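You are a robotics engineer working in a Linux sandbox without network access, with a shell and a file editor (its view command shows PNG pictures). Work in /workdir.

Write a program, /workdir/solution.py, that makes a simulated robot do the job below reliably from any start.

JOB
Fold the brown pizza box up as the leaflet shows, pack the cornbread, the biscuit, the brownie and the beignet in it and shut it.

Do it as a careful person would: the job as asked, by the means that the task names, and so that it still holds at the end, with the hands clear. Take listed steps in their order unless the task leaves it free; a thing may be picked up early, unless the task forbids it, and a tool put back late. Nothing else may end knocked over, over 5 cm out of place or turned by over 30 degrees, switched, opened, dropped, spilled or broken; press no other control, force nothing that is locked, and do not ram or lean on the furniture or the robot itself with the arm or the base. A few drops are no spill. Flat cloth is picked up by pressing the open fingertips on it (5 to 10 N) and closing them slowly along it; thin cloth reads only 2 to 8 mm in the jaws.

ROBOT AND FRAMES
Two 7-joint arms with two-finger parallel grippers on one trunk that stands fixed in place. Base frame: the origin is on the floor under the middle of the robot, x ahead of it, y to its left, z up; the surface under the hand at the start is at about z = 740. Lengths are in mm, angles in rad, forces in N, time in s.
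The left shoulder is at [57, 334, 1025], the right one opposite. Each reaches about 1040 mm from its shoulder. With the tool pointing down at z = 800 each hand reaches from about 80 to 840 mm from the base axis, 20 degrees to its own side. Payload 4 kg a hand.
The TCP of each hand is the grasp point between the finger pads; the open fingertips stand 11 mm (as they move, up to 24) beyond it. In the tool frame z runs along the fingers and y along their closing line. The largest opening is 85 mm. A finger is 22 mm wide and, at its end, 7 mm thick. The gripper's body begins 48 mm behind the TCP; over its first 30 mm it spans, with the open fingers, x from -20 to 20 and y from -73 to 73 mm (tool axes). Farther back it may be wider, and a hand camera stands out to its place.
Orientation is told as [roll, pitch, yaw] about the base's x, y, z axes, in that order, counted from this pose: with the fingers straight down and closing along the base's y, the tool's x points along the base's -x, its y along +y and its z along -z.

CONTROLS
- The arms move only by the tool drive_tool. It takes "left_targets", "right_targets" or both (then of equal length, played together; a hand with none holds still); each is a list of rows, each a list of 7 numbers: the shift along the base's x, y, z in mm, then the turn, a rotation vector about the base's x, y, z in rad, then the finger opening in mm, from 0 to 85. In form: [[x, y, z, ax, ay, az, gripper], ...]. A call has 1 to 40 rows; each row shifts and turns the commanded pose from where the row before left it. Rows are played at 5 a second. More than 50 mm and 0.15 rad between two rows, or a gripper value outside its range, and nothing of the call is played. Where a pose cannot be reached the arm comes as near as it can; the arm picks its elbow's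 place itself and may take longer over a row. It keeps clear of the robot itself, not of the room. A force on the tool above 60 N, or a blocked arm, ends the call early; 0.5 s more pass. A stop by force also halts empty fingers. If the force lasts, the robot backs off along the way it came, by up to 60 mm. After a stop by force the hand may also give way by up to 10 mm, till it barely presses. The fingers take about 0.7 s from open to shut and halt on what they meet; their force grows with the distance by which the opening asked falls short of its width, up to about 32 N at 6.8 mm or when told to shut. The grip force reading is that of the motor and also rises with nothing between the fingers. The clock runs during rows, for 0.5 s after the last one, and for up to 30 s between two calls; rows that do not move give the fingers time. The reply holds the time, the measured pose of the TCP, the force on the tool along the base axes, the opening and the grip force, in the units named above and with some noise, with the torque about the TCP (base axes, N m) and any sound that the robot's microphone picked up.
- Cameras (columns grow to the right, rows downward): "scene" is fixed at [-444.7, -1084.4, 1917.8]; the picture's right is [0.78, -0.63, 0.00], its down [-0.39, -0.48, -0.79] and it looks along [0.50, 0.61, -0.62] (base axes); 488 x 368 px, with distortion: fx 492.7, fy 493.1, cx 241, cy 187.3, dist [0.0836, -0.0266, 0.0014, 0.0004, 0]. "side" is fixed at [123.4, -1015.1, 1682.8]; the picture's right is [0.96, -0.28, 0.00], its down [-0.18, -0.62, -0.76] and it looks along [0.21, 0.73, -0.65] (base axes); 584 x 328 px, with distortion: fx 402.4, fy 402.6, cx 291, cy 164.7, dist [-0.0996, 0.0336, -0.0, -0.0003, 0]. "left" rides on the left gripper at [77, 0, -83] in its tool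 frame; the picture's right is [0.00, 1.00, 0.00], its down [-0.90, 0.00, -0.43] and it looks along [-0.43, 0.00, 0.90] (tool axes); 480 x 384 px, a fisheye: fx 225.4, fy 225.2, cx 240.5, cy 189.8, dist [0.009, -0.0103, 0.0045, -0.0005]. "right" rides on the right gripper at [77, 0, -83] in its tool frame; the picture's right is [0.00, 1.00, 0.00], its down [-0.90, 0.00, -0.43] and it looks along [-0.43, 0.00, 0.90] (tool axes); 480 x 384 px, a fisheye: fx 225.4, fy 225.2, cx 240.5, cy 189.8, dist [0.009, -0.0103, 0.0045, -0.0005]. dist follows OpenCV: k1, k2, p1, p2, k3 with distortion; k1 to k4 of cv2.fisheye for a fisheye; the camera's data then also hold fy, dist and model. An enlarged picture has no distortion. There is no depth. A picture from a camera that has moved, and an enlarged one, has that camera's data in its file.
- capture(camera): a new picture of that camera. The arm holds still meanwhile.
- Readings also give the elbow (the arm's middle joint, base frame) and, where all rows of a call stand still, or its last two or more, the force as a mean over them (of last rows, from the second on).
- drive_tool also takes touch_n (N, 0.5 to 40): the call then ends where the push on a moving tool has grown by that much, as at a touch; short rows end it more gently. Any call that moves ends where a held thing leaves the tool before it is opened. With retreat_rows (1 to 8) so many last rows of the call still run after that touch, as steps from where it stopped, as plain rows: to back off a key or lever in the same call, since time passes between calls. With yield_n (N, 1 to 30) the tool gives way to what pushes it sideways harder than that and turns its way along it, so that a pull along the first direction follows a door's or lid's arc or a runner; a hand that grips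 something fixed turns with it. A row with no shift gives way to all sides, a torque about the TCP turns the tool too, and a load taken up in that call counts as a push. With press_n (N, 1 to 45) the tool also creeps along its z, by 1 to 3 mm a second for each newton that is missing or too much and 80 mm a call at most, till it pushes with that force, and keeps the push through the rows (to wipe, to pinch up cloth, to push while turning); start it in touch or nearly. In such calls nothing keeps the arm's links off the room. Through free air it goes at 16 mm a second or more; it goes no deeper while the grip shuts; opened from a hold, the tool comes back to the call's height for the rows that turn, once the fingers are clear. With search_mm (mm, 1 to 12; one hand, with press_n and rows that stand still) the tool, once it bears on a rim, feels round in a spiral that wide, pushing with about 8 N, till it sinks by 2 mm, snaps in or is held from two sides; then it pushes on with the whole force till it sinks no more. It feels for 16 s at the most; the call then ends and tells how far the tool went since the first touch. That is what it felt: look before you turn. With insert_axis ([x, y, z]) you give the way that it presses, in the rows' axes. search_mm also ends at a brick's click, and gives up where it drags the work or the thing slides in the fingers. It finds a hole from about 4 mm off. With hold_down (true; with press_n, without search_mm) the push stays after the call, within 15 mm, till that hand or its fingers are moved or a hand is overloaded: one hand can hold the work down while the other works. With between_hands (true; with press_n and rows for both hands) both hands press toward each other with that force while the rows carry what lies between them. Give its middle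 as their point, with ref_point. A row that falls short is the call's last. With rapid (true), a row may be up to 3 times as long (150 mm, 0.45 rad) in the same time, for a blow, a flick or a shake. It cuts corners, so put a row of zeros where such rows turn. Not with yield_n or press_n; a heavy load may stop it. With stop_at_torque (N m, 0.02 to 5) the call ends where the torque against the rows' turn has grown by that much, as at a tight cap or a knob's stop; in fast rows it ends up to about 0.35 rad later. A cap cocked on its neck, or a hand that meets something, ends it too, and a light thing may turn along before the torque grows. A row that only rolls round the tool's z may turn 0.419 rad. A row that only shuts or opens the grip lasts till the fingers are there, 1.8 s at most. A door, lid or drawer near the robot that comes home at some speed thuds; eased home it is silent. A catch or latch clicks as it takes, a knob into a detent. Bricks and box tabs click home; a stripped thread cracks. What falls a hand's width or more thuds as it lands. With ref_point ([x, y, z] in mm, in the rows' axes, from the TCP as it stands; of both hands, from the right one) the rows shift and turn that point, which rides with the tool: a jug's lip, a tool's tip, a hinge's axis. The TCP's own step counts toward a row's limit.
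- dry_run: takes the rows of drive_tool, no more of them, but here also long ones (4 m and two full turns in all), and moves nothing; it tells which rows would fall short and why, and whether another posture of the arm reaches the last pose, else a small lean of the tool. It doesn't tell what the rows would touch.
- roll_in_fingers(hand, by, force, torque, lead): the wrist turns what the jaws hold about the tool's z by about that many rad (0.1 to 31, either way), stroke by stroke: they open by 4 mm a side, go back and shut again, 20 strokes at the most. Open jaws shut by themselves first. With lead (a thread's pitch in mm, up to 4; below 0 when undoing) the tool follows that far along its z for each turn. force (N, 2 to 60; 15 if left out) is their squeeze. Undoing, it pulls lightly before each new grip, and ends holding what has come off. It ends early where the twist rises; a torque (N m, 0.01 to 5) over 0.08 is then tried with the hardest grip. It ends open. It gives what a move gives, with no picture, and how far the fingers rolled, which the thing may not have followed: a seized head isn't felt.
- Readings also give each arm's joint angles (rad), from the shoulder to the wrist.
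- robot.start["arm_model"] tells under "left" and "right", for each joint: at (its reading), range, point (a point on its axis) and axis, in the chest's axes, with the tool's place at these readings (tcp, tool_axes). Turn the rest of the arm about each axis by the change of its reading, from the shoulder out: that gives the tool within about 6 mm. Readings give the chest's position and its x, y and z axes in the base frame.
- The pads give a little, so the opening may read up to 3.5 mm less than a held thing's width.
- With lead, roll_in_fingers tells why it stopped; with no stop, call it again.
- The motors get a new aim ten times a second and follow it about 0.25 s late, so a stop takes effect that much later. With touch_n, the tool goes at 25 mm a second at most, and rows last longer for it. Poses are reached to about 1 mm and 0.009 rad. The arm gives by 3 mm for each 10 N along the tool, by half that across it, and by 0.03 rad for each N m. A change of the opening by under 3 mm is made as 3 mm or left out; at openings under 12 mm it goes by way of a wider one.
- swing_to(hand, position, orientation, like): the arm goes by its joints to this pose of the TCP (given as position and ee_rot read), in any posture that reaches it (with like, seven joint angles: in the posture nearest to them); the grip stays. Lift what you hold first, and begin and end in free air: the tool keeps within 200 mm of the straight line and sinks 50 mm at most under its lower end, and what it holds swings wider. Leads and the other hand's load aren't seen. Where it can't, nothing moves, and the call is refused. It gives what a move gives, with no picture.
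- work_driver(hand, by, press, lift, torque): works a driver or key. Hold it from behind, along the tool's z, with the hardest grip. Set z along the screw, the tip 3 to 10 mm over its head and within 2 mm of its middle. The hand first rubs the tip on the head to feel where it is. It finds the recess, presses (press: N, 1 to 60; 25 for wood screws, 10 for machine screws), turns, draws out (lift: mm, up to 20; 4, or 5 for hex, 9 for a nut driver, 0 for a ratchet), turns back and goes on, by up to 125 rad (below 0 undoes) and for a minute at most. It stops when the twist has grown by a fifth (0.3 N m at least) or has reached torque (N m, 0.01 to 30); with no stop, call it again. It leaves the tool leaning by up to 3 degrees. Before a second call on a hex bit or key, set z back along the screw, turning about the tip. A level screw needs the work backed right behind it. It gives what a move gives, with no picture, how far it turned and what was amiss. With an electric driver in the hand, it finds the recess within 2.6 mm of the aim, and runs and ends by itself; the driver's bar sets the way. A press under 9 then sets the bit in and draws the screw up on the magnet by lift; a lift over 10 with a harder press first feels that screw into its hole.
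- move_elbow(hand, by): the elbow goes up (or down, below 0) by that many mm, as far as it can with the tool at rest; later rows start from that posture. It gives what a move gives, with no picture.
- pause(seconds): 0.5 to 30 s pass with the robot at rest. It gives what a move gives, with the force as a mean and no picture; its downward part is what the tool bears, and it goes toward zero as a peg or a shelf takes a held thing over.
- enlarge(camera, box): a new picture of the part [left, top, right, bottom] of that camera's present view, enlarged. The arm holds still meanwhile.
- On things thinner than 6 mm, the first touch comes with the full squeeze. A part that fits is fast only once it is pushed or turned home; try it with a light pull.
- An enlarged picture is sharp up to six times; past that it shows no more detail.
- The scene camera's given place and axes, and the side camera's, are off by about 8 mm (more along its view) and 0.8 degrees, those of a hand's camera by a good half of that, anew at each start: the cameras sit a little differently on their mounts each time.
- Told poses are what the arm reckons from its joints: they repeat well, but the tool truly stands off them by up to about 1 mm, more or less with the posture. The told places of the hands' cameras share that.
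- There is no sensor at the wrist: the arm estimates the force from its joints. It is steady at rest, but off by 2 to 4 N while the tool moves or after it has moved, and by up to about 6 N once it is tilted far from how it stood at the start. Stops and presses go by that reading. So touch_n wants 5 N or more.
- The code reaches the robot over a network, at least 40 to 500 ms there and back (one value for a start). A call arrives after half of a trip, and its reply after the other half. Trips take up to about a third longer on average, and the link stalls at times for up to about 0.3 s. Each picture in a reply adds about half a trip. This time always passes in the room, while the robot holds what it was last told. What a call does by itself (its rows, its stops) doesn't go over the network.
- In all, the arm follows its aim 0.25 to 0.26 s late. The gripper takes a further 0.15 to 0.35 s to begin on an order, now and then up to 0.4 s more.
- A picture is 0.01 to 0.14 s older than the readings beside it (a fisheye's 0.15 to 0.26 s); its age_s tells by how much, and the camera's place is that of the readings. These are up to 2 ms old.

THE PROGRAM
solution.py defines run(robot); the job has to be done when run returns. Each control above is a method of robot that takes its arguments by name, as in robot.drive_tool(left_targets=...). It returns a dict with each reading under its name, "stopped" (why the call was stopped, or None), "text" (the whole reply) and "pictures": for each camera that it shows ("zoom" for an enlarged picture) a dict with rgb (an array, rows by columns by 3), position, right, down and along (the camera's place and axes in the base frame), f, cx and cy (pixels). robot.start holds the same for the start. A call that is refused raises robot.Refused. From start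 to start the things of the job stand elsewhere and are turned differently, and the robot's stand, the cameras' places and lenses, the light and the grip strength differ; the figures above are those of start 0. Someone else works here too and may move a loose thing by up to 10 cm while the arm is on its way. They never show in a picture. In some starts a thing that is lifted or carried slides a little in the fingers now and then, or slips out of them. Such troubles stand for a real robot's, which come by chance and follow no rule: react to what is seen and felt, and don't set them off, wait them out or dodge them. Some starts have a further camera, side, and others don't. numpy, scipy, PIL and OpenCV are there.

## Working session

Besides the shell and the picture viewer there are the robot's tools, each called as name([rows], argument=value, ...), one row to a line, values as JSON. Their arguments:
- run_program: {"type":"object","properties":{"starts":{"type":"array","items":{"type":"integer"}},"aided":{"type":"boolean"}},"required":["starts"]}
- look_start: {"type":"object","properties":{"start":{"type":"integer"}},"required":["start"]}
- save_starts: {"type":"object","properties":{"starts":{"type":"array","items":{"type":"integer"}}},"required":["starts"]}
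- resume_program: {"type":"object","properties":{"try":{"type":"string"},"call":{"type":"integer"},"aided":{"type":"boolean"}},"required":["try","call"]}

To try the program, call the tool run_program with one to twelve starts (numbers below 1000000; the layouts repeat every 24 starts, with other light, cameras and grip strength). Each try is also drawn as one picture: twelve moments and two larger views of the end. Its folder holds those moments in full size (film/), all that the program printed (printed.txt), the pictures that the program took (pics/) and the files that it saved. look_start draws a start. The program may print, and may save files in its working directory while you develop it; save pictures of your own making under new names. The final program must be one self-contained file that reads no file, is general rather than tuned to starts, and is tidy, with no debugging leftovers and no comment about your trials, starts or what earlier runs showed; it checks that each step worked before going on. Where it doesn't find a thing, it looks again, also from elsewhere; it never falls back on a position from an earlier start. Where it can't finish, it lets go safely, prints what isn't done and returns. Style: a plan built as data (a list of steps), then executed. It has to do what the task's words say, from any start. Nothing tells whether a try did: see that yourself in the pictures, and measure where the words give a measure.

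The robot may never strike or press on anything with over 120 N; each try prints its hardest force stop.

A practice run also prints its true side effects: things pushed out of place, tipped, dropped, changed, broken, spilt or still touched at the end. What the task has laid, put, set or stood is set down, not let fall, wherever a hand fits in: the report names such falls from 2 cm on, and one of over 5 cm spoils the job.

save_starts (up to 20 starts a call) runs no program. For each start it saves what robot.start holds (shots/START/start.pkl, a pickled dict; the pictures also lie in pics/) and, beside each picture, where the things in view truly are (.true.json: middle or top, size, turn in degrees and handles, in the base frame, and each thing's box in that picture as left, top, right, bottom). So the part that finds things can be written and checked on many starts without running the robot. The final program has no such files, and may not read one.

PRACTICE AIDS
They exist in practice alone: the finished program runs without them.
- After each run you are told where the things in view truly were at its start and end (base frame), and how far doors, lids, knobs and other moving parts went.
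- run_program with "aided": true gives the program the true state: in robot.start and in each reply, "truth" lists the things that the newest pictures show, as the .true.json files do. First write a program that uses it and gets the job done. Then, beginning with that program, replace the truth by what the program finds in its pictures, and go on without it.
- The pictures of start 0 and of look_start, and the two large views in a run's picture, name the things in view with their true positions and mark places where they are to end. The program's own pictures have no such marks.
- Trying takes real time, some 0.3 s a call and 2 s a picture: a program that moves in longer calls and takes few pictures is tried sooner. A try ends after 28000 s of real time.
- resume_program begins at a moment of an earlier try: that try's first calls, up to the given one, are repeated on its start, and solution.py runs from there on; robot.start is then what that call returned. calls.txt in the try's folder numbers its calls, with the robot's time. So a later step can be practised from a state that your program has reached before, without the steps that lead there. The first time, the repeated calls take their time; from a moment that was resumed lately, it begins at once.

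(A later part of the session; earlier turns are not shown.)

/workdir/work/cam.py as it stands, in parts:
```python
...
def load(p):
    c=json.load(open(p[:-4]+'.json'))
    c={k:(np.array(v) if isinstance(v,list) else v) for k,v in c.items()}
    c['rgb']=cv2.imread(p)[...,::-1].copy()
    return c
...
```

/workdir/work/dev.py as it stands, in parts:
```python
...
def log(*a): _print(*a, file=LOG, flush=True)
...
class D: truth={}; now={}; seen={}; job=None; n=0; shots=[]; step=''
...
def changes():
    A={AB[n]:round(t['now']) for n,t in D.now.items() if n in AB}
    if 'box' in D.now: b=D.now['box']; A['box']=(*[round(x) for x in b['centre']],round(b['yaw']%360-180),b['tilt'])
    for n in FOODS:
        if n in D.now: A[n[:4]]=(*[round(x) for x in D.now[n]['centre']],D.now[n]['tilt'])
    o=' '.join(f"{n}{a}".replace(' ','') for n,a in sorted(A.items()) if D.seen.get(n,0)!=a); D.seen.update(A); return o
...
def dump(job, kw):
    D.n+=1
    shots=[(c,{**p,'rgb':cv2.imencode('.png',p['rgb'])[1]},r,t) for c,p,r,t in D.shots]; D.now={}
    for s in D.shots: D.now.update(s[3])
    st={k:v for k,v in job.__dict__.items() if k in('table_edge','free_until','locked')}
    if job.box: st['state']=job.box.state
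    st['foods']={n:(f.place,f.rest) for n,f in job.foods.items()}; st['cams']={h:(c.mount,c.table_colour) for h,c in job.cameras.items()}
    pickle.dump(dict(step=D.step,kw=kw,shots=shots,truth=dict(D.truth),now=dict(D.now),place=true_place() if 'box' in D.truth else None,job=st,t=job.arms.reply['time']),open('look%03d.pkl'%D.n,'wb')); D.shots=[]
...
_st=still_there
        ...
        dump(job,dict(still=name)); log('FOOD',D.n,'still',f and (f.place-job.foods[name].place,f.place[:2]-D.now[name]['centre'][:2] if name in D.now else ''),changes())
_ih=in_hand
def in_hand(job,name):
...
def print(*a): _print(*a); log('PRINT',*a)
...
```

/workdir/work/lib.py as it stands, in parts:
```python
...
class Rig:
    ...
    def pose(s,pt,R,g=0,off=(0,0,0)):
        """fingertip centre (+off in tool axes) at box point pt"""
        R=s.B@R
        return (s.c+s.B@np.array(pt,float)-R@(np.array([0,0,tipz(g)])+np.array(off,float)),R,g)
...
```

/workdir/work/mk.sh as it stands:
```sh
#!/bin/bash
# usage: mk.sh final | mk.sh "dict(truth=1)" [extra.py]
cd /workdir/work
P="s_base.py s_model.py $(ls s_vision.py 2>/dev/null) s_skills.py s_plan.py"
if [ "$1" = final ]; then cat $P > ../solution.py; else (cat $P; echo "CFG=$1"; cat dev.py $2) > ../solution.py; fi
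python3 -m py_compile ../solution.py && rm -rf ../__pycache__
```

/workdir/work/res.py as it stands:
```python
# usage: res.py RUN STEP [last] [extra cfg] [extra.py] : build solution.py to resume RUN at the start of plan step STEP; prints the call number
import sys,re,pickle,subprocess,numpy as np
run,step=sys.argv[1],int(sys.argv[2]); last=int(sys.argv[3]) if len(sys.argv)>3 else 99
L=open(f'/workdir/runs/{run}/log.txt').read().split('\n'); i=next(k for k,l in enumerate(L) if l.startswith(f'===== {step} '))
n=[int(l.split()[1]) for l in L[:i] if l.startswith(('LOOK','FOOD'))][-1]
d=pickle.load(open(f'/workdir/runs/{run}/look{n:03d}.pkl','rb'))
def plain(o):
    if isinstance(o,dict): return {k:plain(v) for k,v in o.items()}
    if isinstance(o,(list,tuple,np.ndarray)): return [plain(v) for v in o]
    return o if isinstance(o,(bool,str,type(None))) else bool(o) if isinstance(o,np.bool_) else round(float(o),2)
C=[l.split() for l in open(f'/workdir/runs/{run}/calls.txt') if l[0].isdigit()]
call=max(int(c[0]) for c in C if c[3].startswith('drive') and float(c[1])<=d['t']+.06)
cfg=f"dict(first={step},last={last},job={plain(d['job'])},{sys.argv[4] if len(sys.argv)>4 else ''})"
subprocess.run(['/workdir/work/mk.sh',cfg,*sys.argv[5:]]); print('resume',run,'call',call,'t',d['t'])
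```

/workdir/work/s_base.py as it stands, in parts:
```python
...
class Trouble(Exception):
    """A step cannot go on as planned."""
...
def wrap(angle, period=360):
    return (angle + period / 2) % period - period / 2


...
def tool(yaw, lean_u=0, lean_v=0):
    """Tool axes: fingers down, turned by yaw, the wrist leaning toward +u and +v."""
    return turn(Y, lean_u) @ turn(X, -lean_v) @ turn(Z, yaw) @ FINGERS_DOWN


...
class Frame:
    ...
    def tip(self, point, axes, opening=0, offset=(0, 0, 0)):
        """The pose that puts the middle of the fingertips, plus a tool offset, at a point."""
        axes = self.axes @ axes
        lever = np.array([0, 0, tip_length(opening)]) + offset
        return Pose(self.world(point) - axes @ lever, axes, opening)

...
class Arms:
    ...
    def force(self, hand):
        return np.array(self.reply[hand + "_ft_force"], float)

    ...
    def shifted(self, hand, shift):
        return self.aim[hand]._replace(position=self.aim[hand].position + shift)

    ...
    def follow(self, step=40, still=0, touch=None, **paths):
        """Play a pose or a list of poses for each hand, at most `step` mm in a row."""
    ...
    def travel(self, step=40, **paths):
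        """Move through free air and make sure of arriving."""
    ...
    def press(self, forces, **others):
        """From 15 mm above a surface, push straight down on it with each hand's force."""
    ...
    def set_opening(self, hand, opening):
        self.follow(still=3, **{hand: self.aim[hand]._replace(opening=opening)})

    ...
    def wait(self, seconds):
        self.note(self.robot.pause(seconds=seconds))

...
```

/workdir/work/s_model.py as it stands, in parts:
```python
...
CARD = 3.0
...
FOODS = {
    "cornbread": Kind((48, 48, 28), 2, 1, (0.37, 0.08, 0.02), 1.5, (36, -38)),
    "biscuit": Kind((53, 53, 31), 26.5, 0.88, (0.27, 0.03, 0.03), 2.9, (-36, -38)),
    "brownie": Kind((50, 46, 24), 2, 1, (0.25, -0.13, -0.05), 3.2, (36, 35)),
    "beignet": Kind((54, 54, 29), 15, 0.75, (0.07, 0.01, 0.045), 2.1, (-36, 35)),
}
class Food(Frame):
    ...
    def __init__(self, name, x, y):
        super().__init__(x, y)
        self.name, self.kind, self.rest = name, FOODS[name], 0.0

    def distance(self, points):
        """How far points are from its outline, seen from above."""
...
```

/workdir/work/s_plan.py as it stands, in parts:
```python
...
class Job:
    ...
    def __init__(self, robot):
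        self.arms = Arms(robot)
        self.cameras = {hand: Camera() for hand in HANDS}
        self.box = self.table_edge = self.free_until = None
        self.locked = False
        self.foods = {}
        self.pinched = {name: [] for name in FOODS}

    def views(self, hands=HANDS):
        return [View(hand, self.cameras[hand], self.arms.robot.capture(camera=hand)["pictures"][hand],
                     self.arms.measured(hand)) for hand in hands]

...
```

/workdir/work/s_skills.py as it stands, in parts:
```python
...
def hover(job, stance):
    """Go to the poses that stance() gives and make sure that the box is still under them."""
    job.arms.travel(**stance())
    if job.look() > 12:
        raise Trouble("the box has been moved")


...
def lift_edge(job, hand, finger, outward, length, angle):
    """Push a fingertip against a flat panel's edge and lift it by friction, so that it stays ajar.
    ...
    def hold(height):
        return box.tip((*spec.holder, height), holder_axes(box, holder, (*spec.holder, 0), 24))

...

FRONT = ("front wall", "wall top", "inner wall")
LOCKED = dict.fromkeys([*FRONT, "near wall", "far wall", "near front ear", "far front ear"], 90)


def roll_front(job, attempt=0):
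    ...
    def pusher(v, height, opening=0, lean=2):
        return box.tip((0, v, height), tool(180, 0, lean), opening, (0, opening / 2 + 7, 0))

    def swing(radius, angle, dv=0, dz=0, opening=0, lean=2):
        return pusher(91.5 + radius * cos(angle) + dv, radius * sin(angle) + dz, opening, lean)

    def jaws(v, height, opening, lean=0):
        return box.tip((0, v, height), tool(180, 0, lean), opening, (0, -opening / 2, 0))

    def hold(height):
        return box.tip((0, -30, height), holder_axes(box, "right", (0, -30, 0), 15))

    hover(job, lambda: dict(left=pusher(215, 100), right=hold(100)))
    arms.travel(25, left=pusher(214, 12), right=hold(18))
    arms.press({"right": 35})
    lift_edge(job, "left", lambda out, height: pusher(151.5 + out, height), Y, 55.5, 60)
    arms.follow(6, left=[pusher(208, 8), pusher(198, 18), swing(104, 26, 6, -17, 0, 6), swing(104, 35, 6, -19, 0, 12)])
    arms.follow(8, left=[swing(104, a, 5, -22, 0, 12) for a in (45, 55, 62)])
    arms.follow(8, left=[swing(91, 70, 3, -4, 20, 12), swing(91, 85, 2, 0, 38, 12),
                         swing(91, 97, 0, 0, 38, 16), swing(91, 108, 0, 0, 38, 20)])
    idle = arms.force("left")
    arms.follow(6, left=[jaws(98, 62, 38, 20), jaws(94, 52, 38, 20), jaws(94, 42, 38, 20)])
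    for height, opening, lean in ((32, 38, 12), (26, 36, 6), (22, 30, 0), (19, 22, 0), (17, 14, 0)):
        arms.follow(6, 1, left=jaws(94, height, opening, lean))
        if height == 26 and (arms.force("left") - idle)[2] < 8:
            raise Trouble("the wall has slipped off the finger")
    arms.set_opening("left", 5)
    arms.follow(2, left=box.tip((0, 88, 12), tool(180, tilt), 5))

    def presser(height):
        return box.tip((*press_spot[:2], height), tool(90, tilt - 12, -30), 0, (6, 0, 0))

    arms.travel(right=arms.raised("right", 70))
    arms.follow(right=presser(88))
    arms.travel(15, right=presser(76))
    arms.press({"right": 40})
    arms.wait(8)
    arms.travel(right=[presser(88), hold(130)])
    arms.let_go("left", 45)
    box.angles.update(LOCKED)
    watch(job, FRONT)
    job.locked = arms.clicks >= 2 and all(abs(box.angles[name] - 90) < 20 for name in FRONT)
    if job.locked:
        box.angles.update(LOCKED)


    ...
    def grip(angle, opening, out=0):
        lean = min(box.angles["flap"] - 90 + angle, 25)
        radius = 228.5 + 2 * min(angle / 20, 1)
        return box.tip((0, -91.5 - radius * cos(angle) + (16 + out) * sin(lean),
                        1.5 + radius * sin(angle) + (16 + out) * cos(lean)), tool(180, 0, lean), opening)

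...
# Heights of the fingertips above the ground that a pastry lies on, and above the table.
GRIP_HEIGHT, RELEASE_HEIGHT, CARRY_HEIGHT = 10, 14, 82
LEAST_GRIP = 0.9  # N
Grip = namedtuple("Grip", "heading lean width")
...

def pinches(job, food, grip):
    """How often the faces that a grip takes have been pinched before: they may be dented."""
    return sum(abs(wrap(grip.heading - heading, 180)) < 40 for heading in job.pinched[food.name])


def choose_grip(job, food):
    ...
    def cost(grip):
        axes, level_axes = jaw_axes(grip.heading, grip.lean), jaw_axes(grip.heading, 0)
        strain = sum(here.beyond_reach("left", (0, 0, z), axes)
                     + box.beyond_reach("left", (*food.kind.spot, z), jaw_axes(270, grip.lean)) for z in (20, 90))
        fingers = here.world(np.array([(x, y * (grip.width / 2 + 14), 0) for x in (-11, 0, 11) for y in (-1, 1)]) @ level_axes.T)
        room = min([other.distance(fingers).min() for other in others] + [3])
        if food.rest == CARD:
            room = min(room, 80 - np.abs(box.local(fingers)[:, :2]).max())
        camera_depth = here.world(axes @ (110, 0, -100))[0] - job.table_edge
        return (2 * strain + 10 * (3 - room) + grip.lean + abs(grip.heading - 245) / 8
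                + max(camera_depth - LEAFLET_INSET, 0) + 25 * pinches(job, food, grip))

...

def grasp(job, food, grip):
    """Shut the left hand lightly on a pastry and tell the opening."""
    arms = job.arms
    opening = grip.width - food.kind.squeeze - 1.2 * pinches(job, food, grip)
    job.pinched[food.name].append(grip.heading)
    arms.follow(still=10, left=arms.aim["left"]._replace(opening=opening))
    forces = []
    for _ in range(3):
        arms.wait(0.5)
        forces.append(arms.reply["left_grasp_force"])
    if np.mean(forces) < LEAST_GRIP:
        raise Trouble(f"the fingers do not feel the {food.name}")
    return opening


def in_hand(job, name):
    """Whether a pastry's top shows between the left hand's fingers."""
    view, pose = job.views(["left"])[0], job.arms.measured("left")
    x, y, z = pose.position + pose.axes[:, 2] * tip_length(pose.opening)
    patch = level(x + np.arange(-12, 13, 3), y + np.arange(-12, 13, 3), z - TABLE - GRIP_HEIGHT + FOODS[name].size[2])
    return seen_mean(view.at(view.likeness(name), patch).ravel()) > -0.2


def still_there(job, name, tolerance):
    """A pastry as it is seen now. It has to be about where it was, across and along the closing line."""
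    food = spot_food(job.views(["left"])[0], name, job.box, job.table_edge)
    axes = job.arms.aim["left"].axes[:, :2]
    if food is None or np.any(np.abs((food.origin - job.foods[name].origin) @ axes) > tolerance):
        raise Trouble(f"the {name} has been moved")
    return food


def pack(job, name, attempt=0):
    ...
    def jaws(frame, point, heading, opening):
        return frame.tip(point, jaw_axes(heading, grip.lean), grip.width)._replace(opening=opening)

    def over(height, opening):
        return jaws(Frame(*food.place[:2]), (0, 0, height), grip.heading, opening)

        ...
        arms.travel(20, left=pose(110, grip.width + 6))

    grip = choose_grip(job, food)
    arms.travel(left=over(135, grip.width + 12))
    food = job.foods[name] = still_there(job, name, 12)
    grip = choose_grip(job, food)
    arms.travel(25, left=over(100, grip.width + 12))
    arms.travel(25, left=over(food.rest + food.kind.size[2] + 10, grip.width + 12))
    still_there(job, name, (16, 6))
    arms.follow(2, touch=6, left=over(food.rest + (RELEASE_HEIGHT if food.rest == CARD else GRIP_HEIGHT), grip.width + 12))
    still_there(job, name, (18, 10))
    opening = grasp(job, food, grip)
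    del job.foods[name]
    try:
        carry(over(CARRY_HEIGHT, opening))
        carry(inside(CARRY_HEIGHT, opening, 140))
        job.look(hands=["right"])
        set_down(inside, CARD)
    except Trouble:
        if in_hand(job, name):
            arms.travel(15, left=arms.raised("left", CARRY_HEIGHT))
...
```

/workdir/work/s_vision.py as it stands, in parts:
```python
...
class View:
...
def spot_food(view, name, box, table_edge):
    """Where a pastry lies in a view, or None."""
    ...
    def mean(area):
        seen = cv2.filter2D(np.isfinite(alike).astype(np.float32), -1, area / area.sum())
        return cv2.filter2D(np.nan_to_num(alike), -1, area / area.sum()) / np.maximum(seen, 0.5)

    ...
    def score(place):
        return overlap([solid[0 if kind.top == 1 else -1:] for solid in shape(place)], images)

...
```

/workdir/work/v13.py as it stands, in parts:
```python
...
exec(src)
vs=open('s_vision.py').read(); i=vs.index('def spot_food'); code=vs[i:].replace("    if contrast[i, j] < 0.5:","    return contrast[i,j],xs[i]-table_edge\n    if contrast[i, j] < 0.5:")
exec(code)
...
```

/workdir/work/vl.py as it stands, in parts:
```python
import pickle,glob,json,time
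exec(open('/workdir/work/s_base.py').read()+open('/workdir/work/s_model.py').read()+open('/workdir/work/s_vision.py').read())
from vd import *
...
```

```bash
cd /workdir/work; mkdir -p bak/1400; cp s_*.py bak/1400/; python3 - <<'EOF'
s=open('s_skills.py').read()
def rep(a,b,n=1):
    global s
    assert s.count(a)==n,(a,s.count(a)); s=s.replace(a,b)
rep("GRIP_HEIGHT, RELEASE_HEIGHT, CARRY_HEIGHT = 10, 14, 82\nLEAST_GRIP = 0.9  # N","GRIP_HEIGHT, RELEASE_HEIGHT, CARRY_HEIGHT = 7, 14, 82\nLEAST_GRIP = 1.1  # N")
rep('''def pinches(job, food, grip):
    """How often the faces that a grip takes have been pinched before: they may be dented."""
    return sum(abs(wrap(grip.heading - heading, 180)) < 40 for heading in job.pinched[food.name])
''','''def misses(job, food, grip):
    """How often a grip on these faces of a pastry has been too slack."""
    return sum(food.is_rounded or abs(wrap(grip.heading - heading, 180)) < 40 for heading in job.slack_grips[food.name])
''')
rep("25 * pinches(job, food, grip))","25 * misses(job, food, grip))")
i=s.index("def grasp(job"); j=s.index("def in_hand")
s=s[:i]+'''def grasp(job, food, grip, over):
    """Take a pastry lightly, raise it a little and tell the opening. over(height, opening) is the pose.

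    Shutting jaws may bite for a moment, so they are set first and slid down over a rounded pastry."""
    arms = job.arms
    opening = grip.width - food.kind.squeeze - 1.2 * misses(job, food, grip)
    low = food.rest + (RELEASE_HEIGHT if food.rest == CARD else GRIP_HEIGHT)
    if food.is_rounded:
        arms.set_opening("left", opening)
        arms.follow(2, touch=10, left=over(low, opening))
    else:
        arms.follow(2, touch=7, left=over(low, arms.aim["left"].opening))
        arms.follow(still=10, left=over(low, opening))
    arms.follow(2, left=over(low + 6, opening))
    forces = []
    for _ in range(4):
        arms.wait(0.5)
        forces.append(arms.reply["left_grasp_force"])
    if np.mean(forces) < LEAST_GRIP:
        job.slack_grips[food.name].append(grip.heading)
        raise Trouble(f"the fingers do not feel the {food.name}")
    return opening


'''+s[j:]
rep('''    arms.follow(2, touch=6, left=over(food.rest + (RELEASE_HEIGHT if food.rest == CARD else GRIP_HEIGHT), grip.width + 12))
    still_there(job, name, (18, 10))
    opening = grasp(job, food, grip)
''','''    opening = grasp(job, food, grip, over)
''')
rep("still_there(job, name, (16, 6))","still_there(job, name, (20, 5))")
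# roll
rep('''    hover(job, lambda: dict(left=pusher(215, 100), right=hold(100)))
    arms.travel(25, left=pusher(214, 12), right=hold(18))
    arms.press({"right": 35})
    lift_edge(job, "left", lambda out, height: pusher(151.5 + out, height), Y, 55.5, 60)
    arms.follow(6, left=[pusher(208, 8), pusher(198, 18), swing(104, 26, 6, -17, 0, 6), swing(104, 35, 6, -19, 0, 12)])
    arms.follow(8, left=[swing(104, a, 5, -22, 0, 12) for a in (45, 55, 62)])
    arms.follow(8, left=[swing(91, 70, 3, -4, 20, 12), swing(91, 85, 2, 0, 38, 12),
                         swing(91, 97, 0, 0, 38, 16), swing(91, 108, 0, 0, 38, 20)])
    idle = arms.force("left")
    arms.follow(6, left=[jaws(98, 62, 38, 20), jaws(94, 52, 38, 20), jaws(94, 42, 38, 20)])
''','''    if sum(box.angles[name] for name in FRONT) > CURLED:
        hover(job, lambda: dict(left=jaws(140, 110, 60, 35), right=hold(100)))
        arms.travel(25, left=jaws(140, 70, 60, 35), right=hold(18))
        arms.press({"right": 35})
        idle = arms.force("left")
        arms.follow(6, left=[jaws(140, 36, 60, 35), jaws(125, 40, 60, 35), jaws(109, 49, 60, 35), jaws(94, 52, 50, 25)])
    else:
        hover(job, lambda: dict(left=pusher(215, 100), right=hold(100)))
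        arms.travel(25, left=pusher(214, 12), right=hold(18))
        arms.press({"right": 35})
        lift_edge(job, "left", lambda out, height: pusher(151.5 + out, height), Y, 55.5, 60)
        arms.follow(6, left=[pusher(208, 8), pusher(198, 18), swing(104, 26, 6, -17, 0, 6), swing(104, 35, 6, -19, 0, 12)])
        arms.follow(8, left=[swing(104, a, 5, -22, 0, 12) for a in (45, 55, 62)])
        arms.follow(8, left=[swing(91, 70, 3, -4, 20, 12), swing(91, 85, 2, 0, 38, 12),
                             swing(91, 97, 0, 0, 38, 16), swing(91, 108, 0, 0, 38, 20)])
        idle = arms.force("left")
        arms.follow(6, left=[jaws(98, 62, 38, 20), jaws(94, 52, 38, 20)])
    arms.follow(6, left=jaws(94, 42, 38, 20))
''')
rep("arms.follow(2, left=box.tip((0, 88, 12), tool(180, tilt), 5))","arms.follow(2, left=box.tip((0, 88, 8), tool(180, tilt), 5))")
rep('''    arms.press({"right": 40})
    arms.wait(8)
''','''    arms.press({"right": 40})
    arms.wait(8)
    if arms.clicks < 2:
        arms.follow(1, left=arms.shifted("left", -7 * Z), right=arms.shifted("right", -4 * Z))
        arms.wait(8)
''')
rep('''FRONT = ("front wall", "wall top", "inner wall")
''','''FRONT = ("front wall", "wall top", "inner wall")
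CURLED = 135  # the sum of their angles beyond which the inner wall hangs over the floor
''')
open('s_skills.py','w').write(s)
s=open('s_model.py').read()
rep("(0.27, 0.03, 0.03), 2.9,","(0.27, 0.03, 0.03), 2.4,")
rep("(0.25, -0.13, -0.05), 3.2,","(0.25, -0.13, -0.05), 3.8,")
rep("""        self.name, self.kind, self.rest = name, FOODS[name], 0.0
""","""        self.name, self.kind, self.rest = name, FOODS[name], 0.0
        self.is_rounded = self.kind.top < 1
""")
open('s_model.py','w').write(s)
s=open('s_vision.py').read()
rep("solid[0 if kind.top == 1 else -1:]","solid[-1 if food.is_rounded else 0:]")
open('s_vision.py','w').write(s)
s=open('s_plan.py').read()
rep("self.pinched = {name: [] for name in FOODS}","self.slack_grips = {name: [] for name in FOODS}")
open('s_plan.py','w').write(s)
EOF
python3 - <<'EOF'
import pickle,numpy as np
R=pickle.load(open('/workdir/work/food1.pkl','rb'))
L=[r for r in R if r['still'] and 135<r['h']<=200]; print(len(L),'none',[(r['n'],r['f'][14:]) for r in L if r['found'] is None])
print(sorted([round(abs((r['found'][:2]-r['true'])@r['right']),1) for r in L if r['found'] is not None and r['true'] is not None])[-8:])
EOF
grep -n "LOOK 17\|LOOK 18" ../runs/051_start75/log.txt; awk '$2>388 && $2<401' ../runs/051_start75/calls.txt
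```

```text
123 none [('beignet', '051_start78/look078.pkl'), ('beignet', '051_start78/look092.pkl')]
[np.float64(2.1), np.float64(2.2), np.float64(2.4), np.float64(2.5), np.float64(2.5), np.float64(2.5), np.float64(2.7), np.float64(2.7)]
168:LOOK 17 [ 434.6 -171.5   -0.5] err [ 0.2 -0.1 -0.1] FR=51 WT=28 IW=81 lE[240,127,1347] j1 0.9 j7 -2.4 rE[189,-295,1424] j1 0.3 j7 -1.1 
170:LOOK 18 [ 433.8 -171.    -0.5] err [-0.6  0.4 -0.1] lE[283,250,1373] j1 0.4 j7 -0.8 rE[233,-261,1402] j1 0.4 j7 -1.1 
175 389.9 s drive_tool
176 391.5 s drive_tool
177 395.0 s drive_tool
178 395.3 s capture
179 395.8 s capture
180 400.0 s drive_tool
181 400.3 s capture
182 400.8 s capture
```

```bash
cd /workdir/work; python3 - <<'EOF'
s=open('s_skills.py').read()
def rep(a,b,n=1):
    global s
    assert s.count(a)==n,(a,s.count(a)); s=s.replace(a,b)
rep('''def still_there(job, name, tolerance):
    """A pastry as it is seen now. It has to be about where it was, across and along the closing line."""
    food = spot_food(job.views(["left"])[0], name, job.box, job.table_edge)
    axes = job.arms.aim["left"].axes[:, :2]
    if food is None or np.any(np.abs((food.origin - job.foods[name].origin) @ axes) > tolerance):
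        raise Trouble(f"the {name} has been moved")
    return food
''','''def still_there(job, name, tolerance, may_hide=False):
    """A pastry as it is seen now. It has to be about where it was, across and along the closing line."""
    food = spot_food(job.views(["left"])[0], name, job.box, job.table_edge)
    if food is None and not may_hide:
        raise Trouble(f"the {name} is no longer in sight")
    if food and np.any(np.abs((food.origin - job.foods[name].origin) @ job.arms.aim["left"].axes[:, :2]) > tolerance):
        raise Trouble(f"the {name} has been moved")
    return food
''')
rep("    still_there(job, name, (20, 5))\n","    still_there(job, name, (20, 5), may_hide=attempt > 0)  # in the hand's shadow\n")
open('s_skills.py','w').write(s)
s=open('dev.py').read()
i=s.index("def still_there"); j=s.index("_ih=in_hand")
s=s[:i]+'''def still_there(job,name,tolerance,**k):
    f=None
    try: f=_st(job,name,tolerance,**k); return f
    finally:
        dump(job,dict(still=name)); log('FOOD',D.n,'still',f and (f.place-job.foods[name].place,f.place[:2]-D.now[name]['centre'][:2] if name in D.now else ''),changes())
'''+s[j:]
open('dev.py','w').write(s)
s=open('res.py').read()
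rep("d=pickle.load","import os; n=int(os.environ.get('LOOK',n))\nd=pickle.load")
open('res.py','w').write(s)
EOF
./mk.sh "dict()"; python3 smoke.py | tail -3; LOOK=17 python3 res.py 051_start75 5 6 "fine=1"
```

```text
The box is folded, packed and shut.
345 calls
resume 051_start75 call 177 t 395.0
```

resume_program(try="051_start75", call=177, aided=true)

```text
start 75: the program ran to its end; ended at 1062 s after 443 calls; force stops 0; side effects: none; picture: runs/054_start75/film.png
truly, at the start (base frame, mm): brown pizza box middle [474.0, -191.0, 741.0], turned 176.0 degrees; cornbread middle [322.0, 203.0, 764.0], turned -86.0 degrees; brown pizza box inside top [474.0, -193.0, 743.0], turned 176.0 degrees; biscuit middle [323.0, 118.0, 765.0], turned -90.0 degrees; brownie middle [407.0, 204.0, 762.0], turned -93.0 degrees; beignet middle [408.0, 119.0, 764.0], turned -83.0 degrees; box leaflet middle [584.0, 280.0, 873.0], turned -92.0 degrees; brown pizza box front wall middle [483.0, -72.0, 741.0], turned to -0.0 degrees (shut 90.0, open 0.0); brown pizza box wall top middle [485.0, -42.0, 741.0], turned to -0.0 degrees (shut 90.0, open 0.0); brown pizza box right front ear middle [369.0, -66.0, 741.0], turned to -0.0 degrees (shut 90.0, open 0.0); brown pizza box inner wall middle [487.0, -11.0, 741.0], turned to -0.0 degrees (shut 90.0, open 0.0); blue serving board middle [365.0, 161.0, 745.0], turned -90.0 degrees; brown pizza box right side middle [360.0, -183.0, 741.0], turned to -0.0 degrees (shut 90.0, open 0.0); brown pizza box left front ear middle [596.0, -83.0, 741.0], turned to -0.0 degrees (shut 90.0, open 0.0); brown pizza box left side middle [588.0, -200.0, 741.0], turned to -0.0 degrees (shut 90.0, open 0.0); brown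 pizza box back wall middle [465.0, -310.0, 741.0], turned to -0.0 degrees (shut 90.0, open 0.0)
truly, at the end (base frame, mm): brown pizza box middle [432.0, -174.0, 741.0], turned -180.0 degrees; cornbread middle [322.0, 203.0, 764.0], turned -86.0 degrees; brown pizza box inside top [432.0, -175.0, 743.0], turned -180.0 degrees; biscuit middle [323.0, 118.0, 765.0], turned -90.0 degrees; brownie middle [407.0, 204.0, 762.0], turned -93.0 degrees; beignet middle [408.0, 119.0, 764.0], turned -83.0 degrees; brown pizza box wall top middle [431.0, -85.0, 796.0], turned to 91.4 degrees (shut 90.0, open 0.0); brown pizza box inner wall middle [431.0, -89.0, 769.0], turned to 87.8 degrees (shut 90.0, open 0.0); brown pizza box front wall middle [431.0, -82.0, 769.0], turned to 89.5 degrees (shut 90.0, open 0.0); brown pizza box left front ear middle [489.0, -85.0, 769.0], turned to 89.6 degrees (shut 90.0, open 0.0); brown pizza box right side middle [345.0, -174.0, 769.0], turned to 89.5 degrees (shut 90.0, open 0.0); brown pizza box left side middle [519.0, -173.0, 769.0], turned to 89.5 degrees (shut 90.0, open 0.0); brown pizza box lid middle [433.0, -407.0, 742.0], turned to -0.5 degrees (shut 90.0, open 0.0); brown pizza box right back ear middle [374.0, -267.0, 769.0], turned to 80.1 degrees (shut 90.0, open 0.0); brown pizza box left back ear middle [490.0, -267.0, 769.0], turned to 79.2 degrees (shut 90.0, open 0.0); brown pizza box back wall middle [432.0, -293.0, 742.0], turned to 0.4 degrees (shut 90.0, open 0.0)
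truly, parts that move: brown pizza box front wall turns from 90 (shut) to 0 (open) degrees: -0 at the start, -0.1 to 92.4 on the way, 89.5 at the end; brown pizza box wall top turns from 90 (shut) to 0 (open) degrees: -0 at the start, -0 to 92.8 on the way, 91.4 at the end; brown pizza box right front ear turns from 90 (shut) to 0 (open) degrees: -0 at the start, -18.5 to 138.1 on the way, 89.6 at the end; brown pizza box inner wall turns from 90 (shut) to 0 (open) degrees: -0 at the start, -0 to 121.3 on the way, 87.8 at the end; brown pizza box right side turns from 90 (shut) to 0 (open) degrees: -0 at the start, -0 to 143 on the way, 89.5 at the end; brown pizza box left front ear turns from 90 (shut) to 0 (open) degrees: -0 at the start, -15.1 to 137.8 on the way, 89.6 at the end; brown pizza box left side turns from 90 (shut) to 0 (open) degrees: -0 at the start, -0 to 142 on the way, 89.5 at the end; brown pizza box back wall turns from 90 (shut) to 0 (open) degrees: -0 at the start, -1.3 to 3.6 on the way, 0.4 at the end
roll the front wall and lock it: the wall has slipped off the finger
roll the front wall and lock it: the wall has slipped off the finger
roll the front wall and lock it: the wall has slipped off the finger
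roll the front wall and lock it: the wall has slipped off the finger
The box is folded, packed and shut.
```

```bash
cd /workdir/runs; grep -v '^      ' 054_start75/log.txt | cut -c1-180 | head -60
```

```text
===== 5 roll the front wall and lock it t395.0 real 0
 t398 tra hover:702 l[-1,115,126] F[-0,-1,-2] w60/0 r[-1,-30,99] F[0,-2,1] w0/29 | FR52 FW84 IW71 NW85 WT40 beig(408,119,764,0) bisc(323,118,765,0) box(434,-171,742,0,0) brow(407,2
LOOK 1 [ 434.2 -172.    -0.3] err [-0.2 -0.6  0. ] lE[344,358,1334] j1 -0.1 j7 -0.6 rE[234,-260,1402] j1 0.4 j7 -1.1 
 t402 tra roll_front:894 l[0,116,88] F[0,1,-1] w60/0 r[-0,-30,18] F[-0,-0,-1] w0/29 | 
 t404 pre roll_front:895 r[0,-29,5] F[-3,-1,10] w0/28 e[1,1,3] | FR51 box(434,-171,741,0,0)
 t405 pre roll_front:895 r[0,-29,4] F[-4,-1,27] w0/29 e[1,1,11] | 
 t406 pre roll_front:895 r[0,-29,4] F[-4,-1,33] w0/29 e[2,1,14] | 
 t409  roll_front:897 l[-1,115,53] F[-1,1,-3] w60/0 | 
 t410  roll_front:897 l[-0,101,57] F[-0,1,-1] w60/1 | 
 t412  roll_front:897 l[-1,84,66] F[-1,2,-2] w60/0 | FR72 FW83 IW68 NW83 WT39 ffe86 nfe86
 t413  roll_front:897 l[-1,72,62] F[-2,5,-2] w50/1 | FR87 ffe89 nfe89
 t415  roll_front:909 l[0,77,49] F[-1,2,-0] w39/1 | FR86
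 t417  roll_front:911 l[-0,76,37] F[0,2,1] w38/2 | FR88 FW84 IW87 NW84 WT38 ffe90 nfe90
 t421  roll_front:911 l[-1,77,28] F[-3,3,1] w35/2 r[0,-30,4] F[-5,-2,34] w0/29 e[2,1,14] | FW85 IW98 NW85 WT40 ffe89 nfe89
 t421  roll_front:911 l[-1,77,28] F[-3,3,1] w35/2 | 
PRINT roll the front wall and lock it: the wall has slipped off the finger
 t424 set let_go:212 l[-1,77,32] F[-2,-1,-1] w56/0 | FR86 IW84 WT43
 t426 tra recover:1243 l[1,76,129] F[-1,1,-0] w56/2 r[-2,-31,115] F[-2,-2,0] w0/29 e[-2,-1,-15] | BW3 FR64 IW73 WT38 box(434,-169,800,0,14) ffe86 nfe86
 t428 tra recover:1243 l[-1,77,130] F[0,0,-1] w56/2 r[0,-30,130] F[-1,-1,-2] w0/29 | BW4 box(432,-168,800,0,14)
 t429 tra watch:690 l[-1,77,130] F[0,0,-1] w56/2 r[0,-30,130] F[-1,-1,-2] w0/29 | 
 t433 tra watch:693 l[-0,45,175] F[0,-1,-2] w0/29 r[-0,-200,175] F[-1,-1,-1] w0/29 | BW0 FR50 FW83 IW71 NW78 WT14 box(467,-202,741,22,0) ffe81 nfe82 nwg1
 t433 tra watch:693 l[-0,45,175] F[0,-1,-2] w0/29 r[-0,-200,175] F[-1,-1,-1] w0/29 | 
LOOK 2 [ 466.3 -202.    22.2] err [-0.7 -0.2 -0.2] FR=47 WT=28 IW=62 lE[230,116,1345] j1 0.9 j7 -2.3 rE[192,-297,1423] j1 0.3 j7 -1.1 
 t436 tra watch:693 l[1,44,176] F[1,1,-2] w0/30 r[0,-200,175] F[-1,-2,-0] w0/28 | 
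LOOK 3 [ 466.4 -201.4   22.2] err [-0.6  0.5 -0.2] FR=47 WT=36 IW=51 lE[231,83,1320] j1 1.0 j7 -2.7 rE[284,-304,1380] j1 0.1 j7 -0.8 
 t439 tra hover:702 l[-0,30,109] F[-0,-0,-0] w0/29 r[-0,-270,110] F[-1,0,-1] w0/29 | flap1
LOOK 4 [ 466.8 -201.7   22.2] err [-0.1  0.2 -0.2] lE[259,73,1293] j1 0.9 j7 -2.4 rE[340,-332,1339] j1 0.0 j7 -0.9 
 t442 tra drag:729 l[-1,30,18] F[-1,1,-1] w0/30 r[-0,-270,17] F[-0,-1,-0] w0/29 | 
 t444 pre drag:732 l[-0,30,4] F[-2,3,4] w0/28 e[0,-0,3] r[0,-271,3] F[-3,-0,7] w0/29 e[1,-0,4] | 
 t445 pre drag:732 l[-0,30,4] F[-2,2,7] w0/29 e[1,-1,7] r[0,-271,3] F[-3,0,16] w0/29 e[2,-1,9] | 
 t446 pre drag:732 l[-0,30,4] F[-3,4,12] w0/29 e[1,-2,8] | 
 t448 dra drag:733 l[-2,34,4] F[0,-2,9] w0/29 e[1,-5,8] r[-15,-266,3] F[6,-2,12] w0/29 e[6,-3,9] | box(463,-200,741,21,0)
 t449 dra drag:733 l[-4,39,4] F[0,-3,8] w0/29 e[1,-5,9] r[-35,-258,3] F[6,-2,13] w0/29 e[5,-3,9] | box(458,-196,741,18,0)
 t451 dra drag:733 l[-5,46,4] F[-0,-2,9] w0/29 e[1,-5,9] r[-54,-249,3] F[5,-3,14] w0/29 e[6,-3,9] | FR49 box(452,-193,741,16,0) nfe81
 t452 dra drag:733 l[-7,53,4] F[1,-2,10] w0/29 e[1,-5,8] r[-73,-239,3] F[6,-4,13] w0/29 e[6,-3,9] | box(446,-189,741,13,0)
 t454 dra drag:733 l[-8,59,4] F[0,-3,9] w0/29 e[1,-5,8] r[-92,-228,2] F[5,-5,14] w0/28 e[6,-3,8] | box(441,-185,741,11,0)
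 t455 dra drag:733 l[-10,65,4] F[-0,-2,11] w0/29 e[1,-5,9] r[-111,-217,2] F[7,-5,15] w0/29 e[6,-4,8] | box(435,-182,741,8,0)
 t457 tra watch:690 l[-1,31,130] F[1,-0,-1] w0/29 r[-2,-270,130] F[0,-1,-1] w0/29 | box(434,-181,742,8,0)
 t458 tra watch:693 l[0,45,174] F[0,1,-1] w0/30 r[0,-199,175] F[-1,-4,0] w0/29 | nbe80
LOOK 5 [ 433.5 -180.4    7.7] err [-0.5  0.5 -0.3] lE[228,114,1345] j1 0.9 j7 -2.4 rE[196,-297,1422] j1 0.3 j7 -1.1 
 t461 tra hover:702 l[0,30,110] F[-0,-0,-1] w0/30 r[0,-271,109] F[-0,-1,-1] w0/29 | 
LOOK 6 [ 434.  -180.6    7.6] err [ 0.   0.3 -0.4] lE[241,89,1319] j1 0.9 j7 -2.4 rE[280,-329,1383] j1 0.0 j7 -0.8 
 t464 tra drag:729 l[-0,30,16] F[-1,1,-2] w0/30 r[-0,-270,17] F[-1,-0,-1] w0/29 | 
 t466 pre drag:732 l[0,29,4] F[-1,1,4] w0/29 e[1,-1,4] r[1,-269,3] F[-3,-0,6] w0/29 e[1,1,3] | box(434,-181,741,8,0)
 t467 pre drag:732 l[0,29,4] F[-1,2,9] w0/29 e[1,-1,8] r[0,-269,3] F[-4,1,15] w0/29 e[1,0,7] | 
 t468 dra drag:733 l[-0,29,4] F[-2,0,9] w0/29 e[0,-3,8] r[-1,-269,3] F[6,-2,11] w0/29 e[6,-2,7] | 
 t469 dra drag:733 l[0,30,4] F[-2,-1,8] w0/29 e[-0,-4,8] r[-9,-268,3] F[4,-2,11] w0/29 e[5,-2,8] | box(433,-180,741,7,0)
 t470 dra drag:733 l[0,32,4] F[-1,-1,8] w0/29 e[-0,-5,8] r[-15,-266,3] F[5,-3,9] w0/29 e[6,-3,7] | box(432,-179,741,6,0)
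 t471 dra drag:733 l[1,34,4] F[-1,-2,7] w0/29 e[-0,-5,8] r[-22,-263,3] F[6,-2,12] w0/29 e[6,-3,7] | box(431,-177,741,5,0)
 t472 dra drag:733 l[1,36,4] F[-1,-2,10] w0/29 e[-0,-4,8] r[-29,-260,3] F[5,-4,10] w0/29 e[6,-3,7] | box(430,-175,741,4,0)
 t474 dra drag:733 l[1,38,4] F[-1,-3,9] w0/29 e[-0,-4,8] r[-36,-258,3] F[5,-5,10] w0/28 e[6,-3,7] | box(429,-174,741,3,0)
 t475 tra watch:690 l[-1,31,131] F[-0,-1,-1] w0/30 r[-1,-269,130] F[-1,-1,-1] w0/28 | box(428,-173,741,2,0)
 t477 tra watch:693 l[0,45,176] F[-0,1,-1] w0/30 r[1,-200,175] F[0,-2,-1] w0/29 | 
LOOK 7 [ 428.  -172.3    2.2] err [-0.4  0.3 -0.1] lE[227,117,1347] j1 0.9 j7 -2.3 rE[184,-300,1426] j1 0.3 j7 -1.1 
 t481 tra hover:702 l[-1,221,99] F[1,1,-1] w0/30 r[-1,-30,100] F[-2,-2,0] w0/29 | 
LOOK 8 [ 426.8 -173.6    1.8] err [-1.6 -1.  -0.4] lE[262,236,1382] j1 0.5 j7 -0.8 rE[232,-262,1403] j1 0.4 j7 -1.1 
 t484 tra roll_front:900 l[1,221,12] F[1,-0,-1] w0/30 r[-0,-30,17] F[0,-2,0] w0/29 | 
 t486 pre roll_front:901 r[0,-30,5] F[-1,-1,10] w0/29 e[0,-0,4] | 
 t488 pre roll_front:901 r[0,-30,4] F[-4,-3,34] w0/29 e[1,0,15] | 
 t489 lif lift_edge:761 r[0,-30,4] F[-5,-7,35] w0/29 e[1,-3,15] | 
```

```bash
cd /workdir/runs; grep -v '^      ' 054_start75/log.txt | grep -E "roll_front:(89[7-9]|9[0-9][0-9])|PRINT|let_go|recover|LOOK.*FR=|->" | grep -v "roll_front:90[01]" | sed -n '12,200p' | sed 's/roll_front://; s/ lE.*//; s/[fn]fe[0-9]* *//g; s/[FN]W[0-9]* *//g' | cut -c1-150 | awk 'NR<22 || NR>62'
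```

```text
 t428 tra recover:1243 l[-1,77,130] F[0,0,-1] w56/2 r[0,-30,130] F[-1,-1,-2] w0/29 | BW4 box(432,-168,800,0,14)
LOOK 2 [ 466.3 -202.    22.2] err [-0.7 -0.2 -0.2] FR=47 WT=28 IW=62
LOOK 3 [ 466.4 -201.4   22.2] err [-0.6  0.5 -0.2] FR=47 WT=36 IW=51
 t575  903 l[1,214,8] F[-1,2,-2] w0/30 | 
 t576  903 l[1,204,18] F[1,1,-2] w0/30 | 
 t577  903 l[1,198,28] F[-0,1,-1] w0/30 | 
 t580  903 l[1,189,39] F[-1,1,-1] w0/30 | 
 t582  904 l[1,176,50] F[0,1,-1] w0/29 | 
 t583  904 l[2,163,61] F[0,1,-1] w0/30 | 
 t584  904 l[2,152,68] F[-1,1,-1] w0/30 | 
 t586  905 l[2,142,77] F[-0,2,-1] w20/0 | 
 t587  905 l[1,127,84] F[-1,-0,-2] w38/0 | 
 t589  905 l[2,105,82] F[-0,2,-1] w38/0 | 
 t590  905 l[2,88,77] F[1,1,-1] w38/0 | FR51 IW74 WT18
 t592  908 l[2,76,60] F[0,2,2] w40/0 | FR69 IW83 WT24 
 t594  909 l[3,72,55] F[-2,-1,6] w40/2 e[2,-4,6] | FR73 IW84 
 t596  911 l[4,73,40] F[-0,1,4] w41/3 e[4,-2,3] | FR68 IW91 WT27 
 t600  911 l[3,74,32] F[2,-3,8] w39/0 e[3,-2,4] r[2,-28,4] F[-5,-5,39] w0/29 e[2,-2,15] | BW1 FR66 IW92 
 t600  911 l[3,74,32] F[2,-3,8] w39/0 e[3,-2,4] | 
 t602  911 l[3,75,31] F[0,-3,12] w34/6 e[3,-4,9] | 
 t604  911 l[3,75,31] F[-0,-5,17] w34/21 e[3,-8,11] | FR65
 t893  904 l[2,162,61] F[0,1,-2] w0/31 | 
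 t894  904 l[2,151,68] F[0,0,-2] w0/31 | 
 t896  905 l[2,141,78] F[-1,1,-2] w20/0 | 
 t898  905 l[1,127,84] F[0,1,-2] w38/0 | 
 t899  905 l[1,105,83] F[-0,1,-1] w38/0 | 
 t900  905 l[2,87,78] F[-2,-0,-0] w38/0 | FR51 IW75 WT19
 t902  908 l[2,76,61] F[1,1,4] w40/1 | FR66 IW87 WT26 
 t904  909 l[2,75,52] F[-2,2,4] w41/1 e[2,-1,3] | FR73 
 t906  911 l[2,69,45] F[-1,-4,11] w41/5 e[2,-6,9] | BW0 FR78 IW88 
 t910  911 l[2,68,33] F[3,-11,5] w40/7 e[2,-7,5] r[2,-28,5] F[-7,-5,35] w0/29 e[3,-1,15] | FR79 IW97 WT23 box(439,-179,741,2,0) 
 t910  911 l[2,68,33] F[3,-11,5] w40/7 e[2,-7,5] | 
PRINT roll the front wall and lock it: the wall has slipped off the finger
 t913 set let_go:212 l[1,64,42] F[-1,-2,3] w60/0 e[-0,-5,5] | FR75 IW94 WT24
 t916 tra recover:1243 l[1,78,118] F[-1,-0,-0] w56/0 e[-1,13,-12] r[-0,-26,115] F[-0,1,-2] w0/30 e[-2,1,-15] | FR51 IW71 WT18 
 t918 tra recover:1243 l[1,64,130] F[0,0,-3] w56/0 r[2,-28,130] F[-1,-1,-1] w0/29 | 
LOOK 13 [ 439.6 -179.1    1.9] err [ 0.3  0.  -0.1] FR=48 WT=42 IW=45
 t955  897 l[-1,115,53] F[-1,1,-2] w60/0 | FR43 IW73 
 t957  897 l[-0,100,57] F[0,1,-3] w60/1 | FR52 IW71 
 t959  897 l[1,84,66] F[-1,2,-3] w60/0 | FR72 
 t960  897 l[0,72,62] F[-0,3,-3] w51/1 | FR89 
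 t962  909 l[1,76,50] F[-0,2,-0] w38/1 | FR90 IW81 WT22 
 t964  911 l[1,74,43] F[-1,5,10] w39/3 e[1,-1,7] | FR91 IW95 WT21 
 t968  911 l[2,75,32] F[0,3,7] w36/4 e[2,-1,4] r[1,-31,5] F[-5,-3,38] w0/29 e[2,-0,15] | IW104 WT28 box(431,-172,741,0,0)
 t968  911 l[2,75,32] F[0,3,7] w36/4 e[2,-1,4] | 
PRINT roll the front wall and lock it: the wall has slipped off the finger
 t970 set let_go:212 l[3,75,36] F[0,-0,0] w57/1 | FR86 IW94 WT27 box(431,-171,741,0,0) 
 t974 tra recover:1243 l[-0,76,124] F[1,2,0] w56/0 e[-3,1,-6] r[-2,-30,114] F[-1,0,-2] w0/29 e[-3,1,-16] | FR52 IW71 WT18 box(431,-188,741,0,0) 
 t975 tra recover:1243 l[3,76,131] F[0,0,-0] w56/0 r[1,-31,130] F[-2,-1,-0] w0/29 | 
LOOK 17 [ 430.9 -188.3    0.1] err [ 0.3  0.  -0.3] FR=49 WT=37 IW=50
 t1012  897 l[0,116,53] F[-0,2,-4] w60/0 | FR42 
 t1014  897 l[1,100,58] F[0,0,-3] w60/0 | FR52 
 t1015  897 l[0,84,66] F[-1,2,-4] w60/1 | FR71 
 t1017  897 l[-0,72,62] F[-1,2,-3] w50/1 | FR87 
 t1018  909 l[1,76,50] F[-0,2,2] w39/1 | IW82 WT23 box(430,-173,741,1,0)
 t1020  911 l[0,74,40] F[-0,0,4] w39/1 e[-0,-1,4] | FR89 IW96 WT25
 t1021  911 l[0,74,36] F[-3,2,12] w37/3 e[-0,-2,8] | FR91 IW101 
 t1023  911 l[1,77,32] F[-3,3,14] w33/17 e[0,-2,10] | FR89 IW109 WT30 
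 t1024  911 l[0,79,29] F[-2,1,14] w28/22 e[0,-4,10] | IW112 WT35
 t1026  911 l[0,83,26] F[-2,-1,12] w20/34 e[0,-4,9] | FR90 IW116 WT43 box(431,-173,741,1,0)
 t1028 set 914 l[1,88,22] F[-3,4,8] w9/25 e[1,1,5] | IW121 WT58
 t1030  915 l[0,88,20] F[-6,7,21] w9/26 e[0,-0,12] | IW120 WT60
 t1032 tra 920 r[-2,-30,71] F[0,-1,-0] w0/29 | IW119
 t1033  921 r[-67,88,91] F[-1,-2,-1] w0/29 | box(431,-173,742,1,0)
 t1034 tra 922 r[-68,88,79] F[-0,-2,1] w0/29 | box(431,-174,742,1,0)
 t1036 pre 923 r[-68,89,62] F[-1,-0,3] w0/29 | WT61 box(431,-174,741,1,0)
 t1038 pre 923 r[-68,89,61] F[-5,-4,31] w0/29 e[-0,0,11] | IW116 WT64 box(431,-174,742,0,0)
 t1039 pre 923 r[-68,89,60] F[-4,-5,35] w0/29 e[1,0,13] | IW102 WT78 box(431,-174,742,0,1)
 t1040 pre 923 r[-68,89,60] F[-4,-5,41] w0/28 e[1,1,15] | BW-1 IW100 WT81 box(431,-174,743,0,1) !heard: click, click
 t1049  924 l[1,88,17] F[-3,5,13] w10/27 r[-68,89,58] F[-3,-5,38] w0/29 | BW0 IW88 WT92
 t1051 tra 928 r[-0,-30,130] F[-1,-0,-1] w0/29 | WT93 box(431,-174,742,0,0)
 t1054 set let_go:212 l[2,87,20] F[-0,1,-2] w45/0 e[2,-1,9] | WT91 box(432,-174,741,0,0)
LOOK 21 [ 432.2 -173.4   -0. ] err [ 0.5  0.3 -0.4] FR=89 WT=90 IW=90
  -> True {'FR': 90, 'WT': 90, 'IW': 90, '': 90, 'nbe': 83, '': 90, '': 90, 'fwg': 3, 'fbe': 83, '': 90}
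PRINT The box is folded, packed and shut.
```

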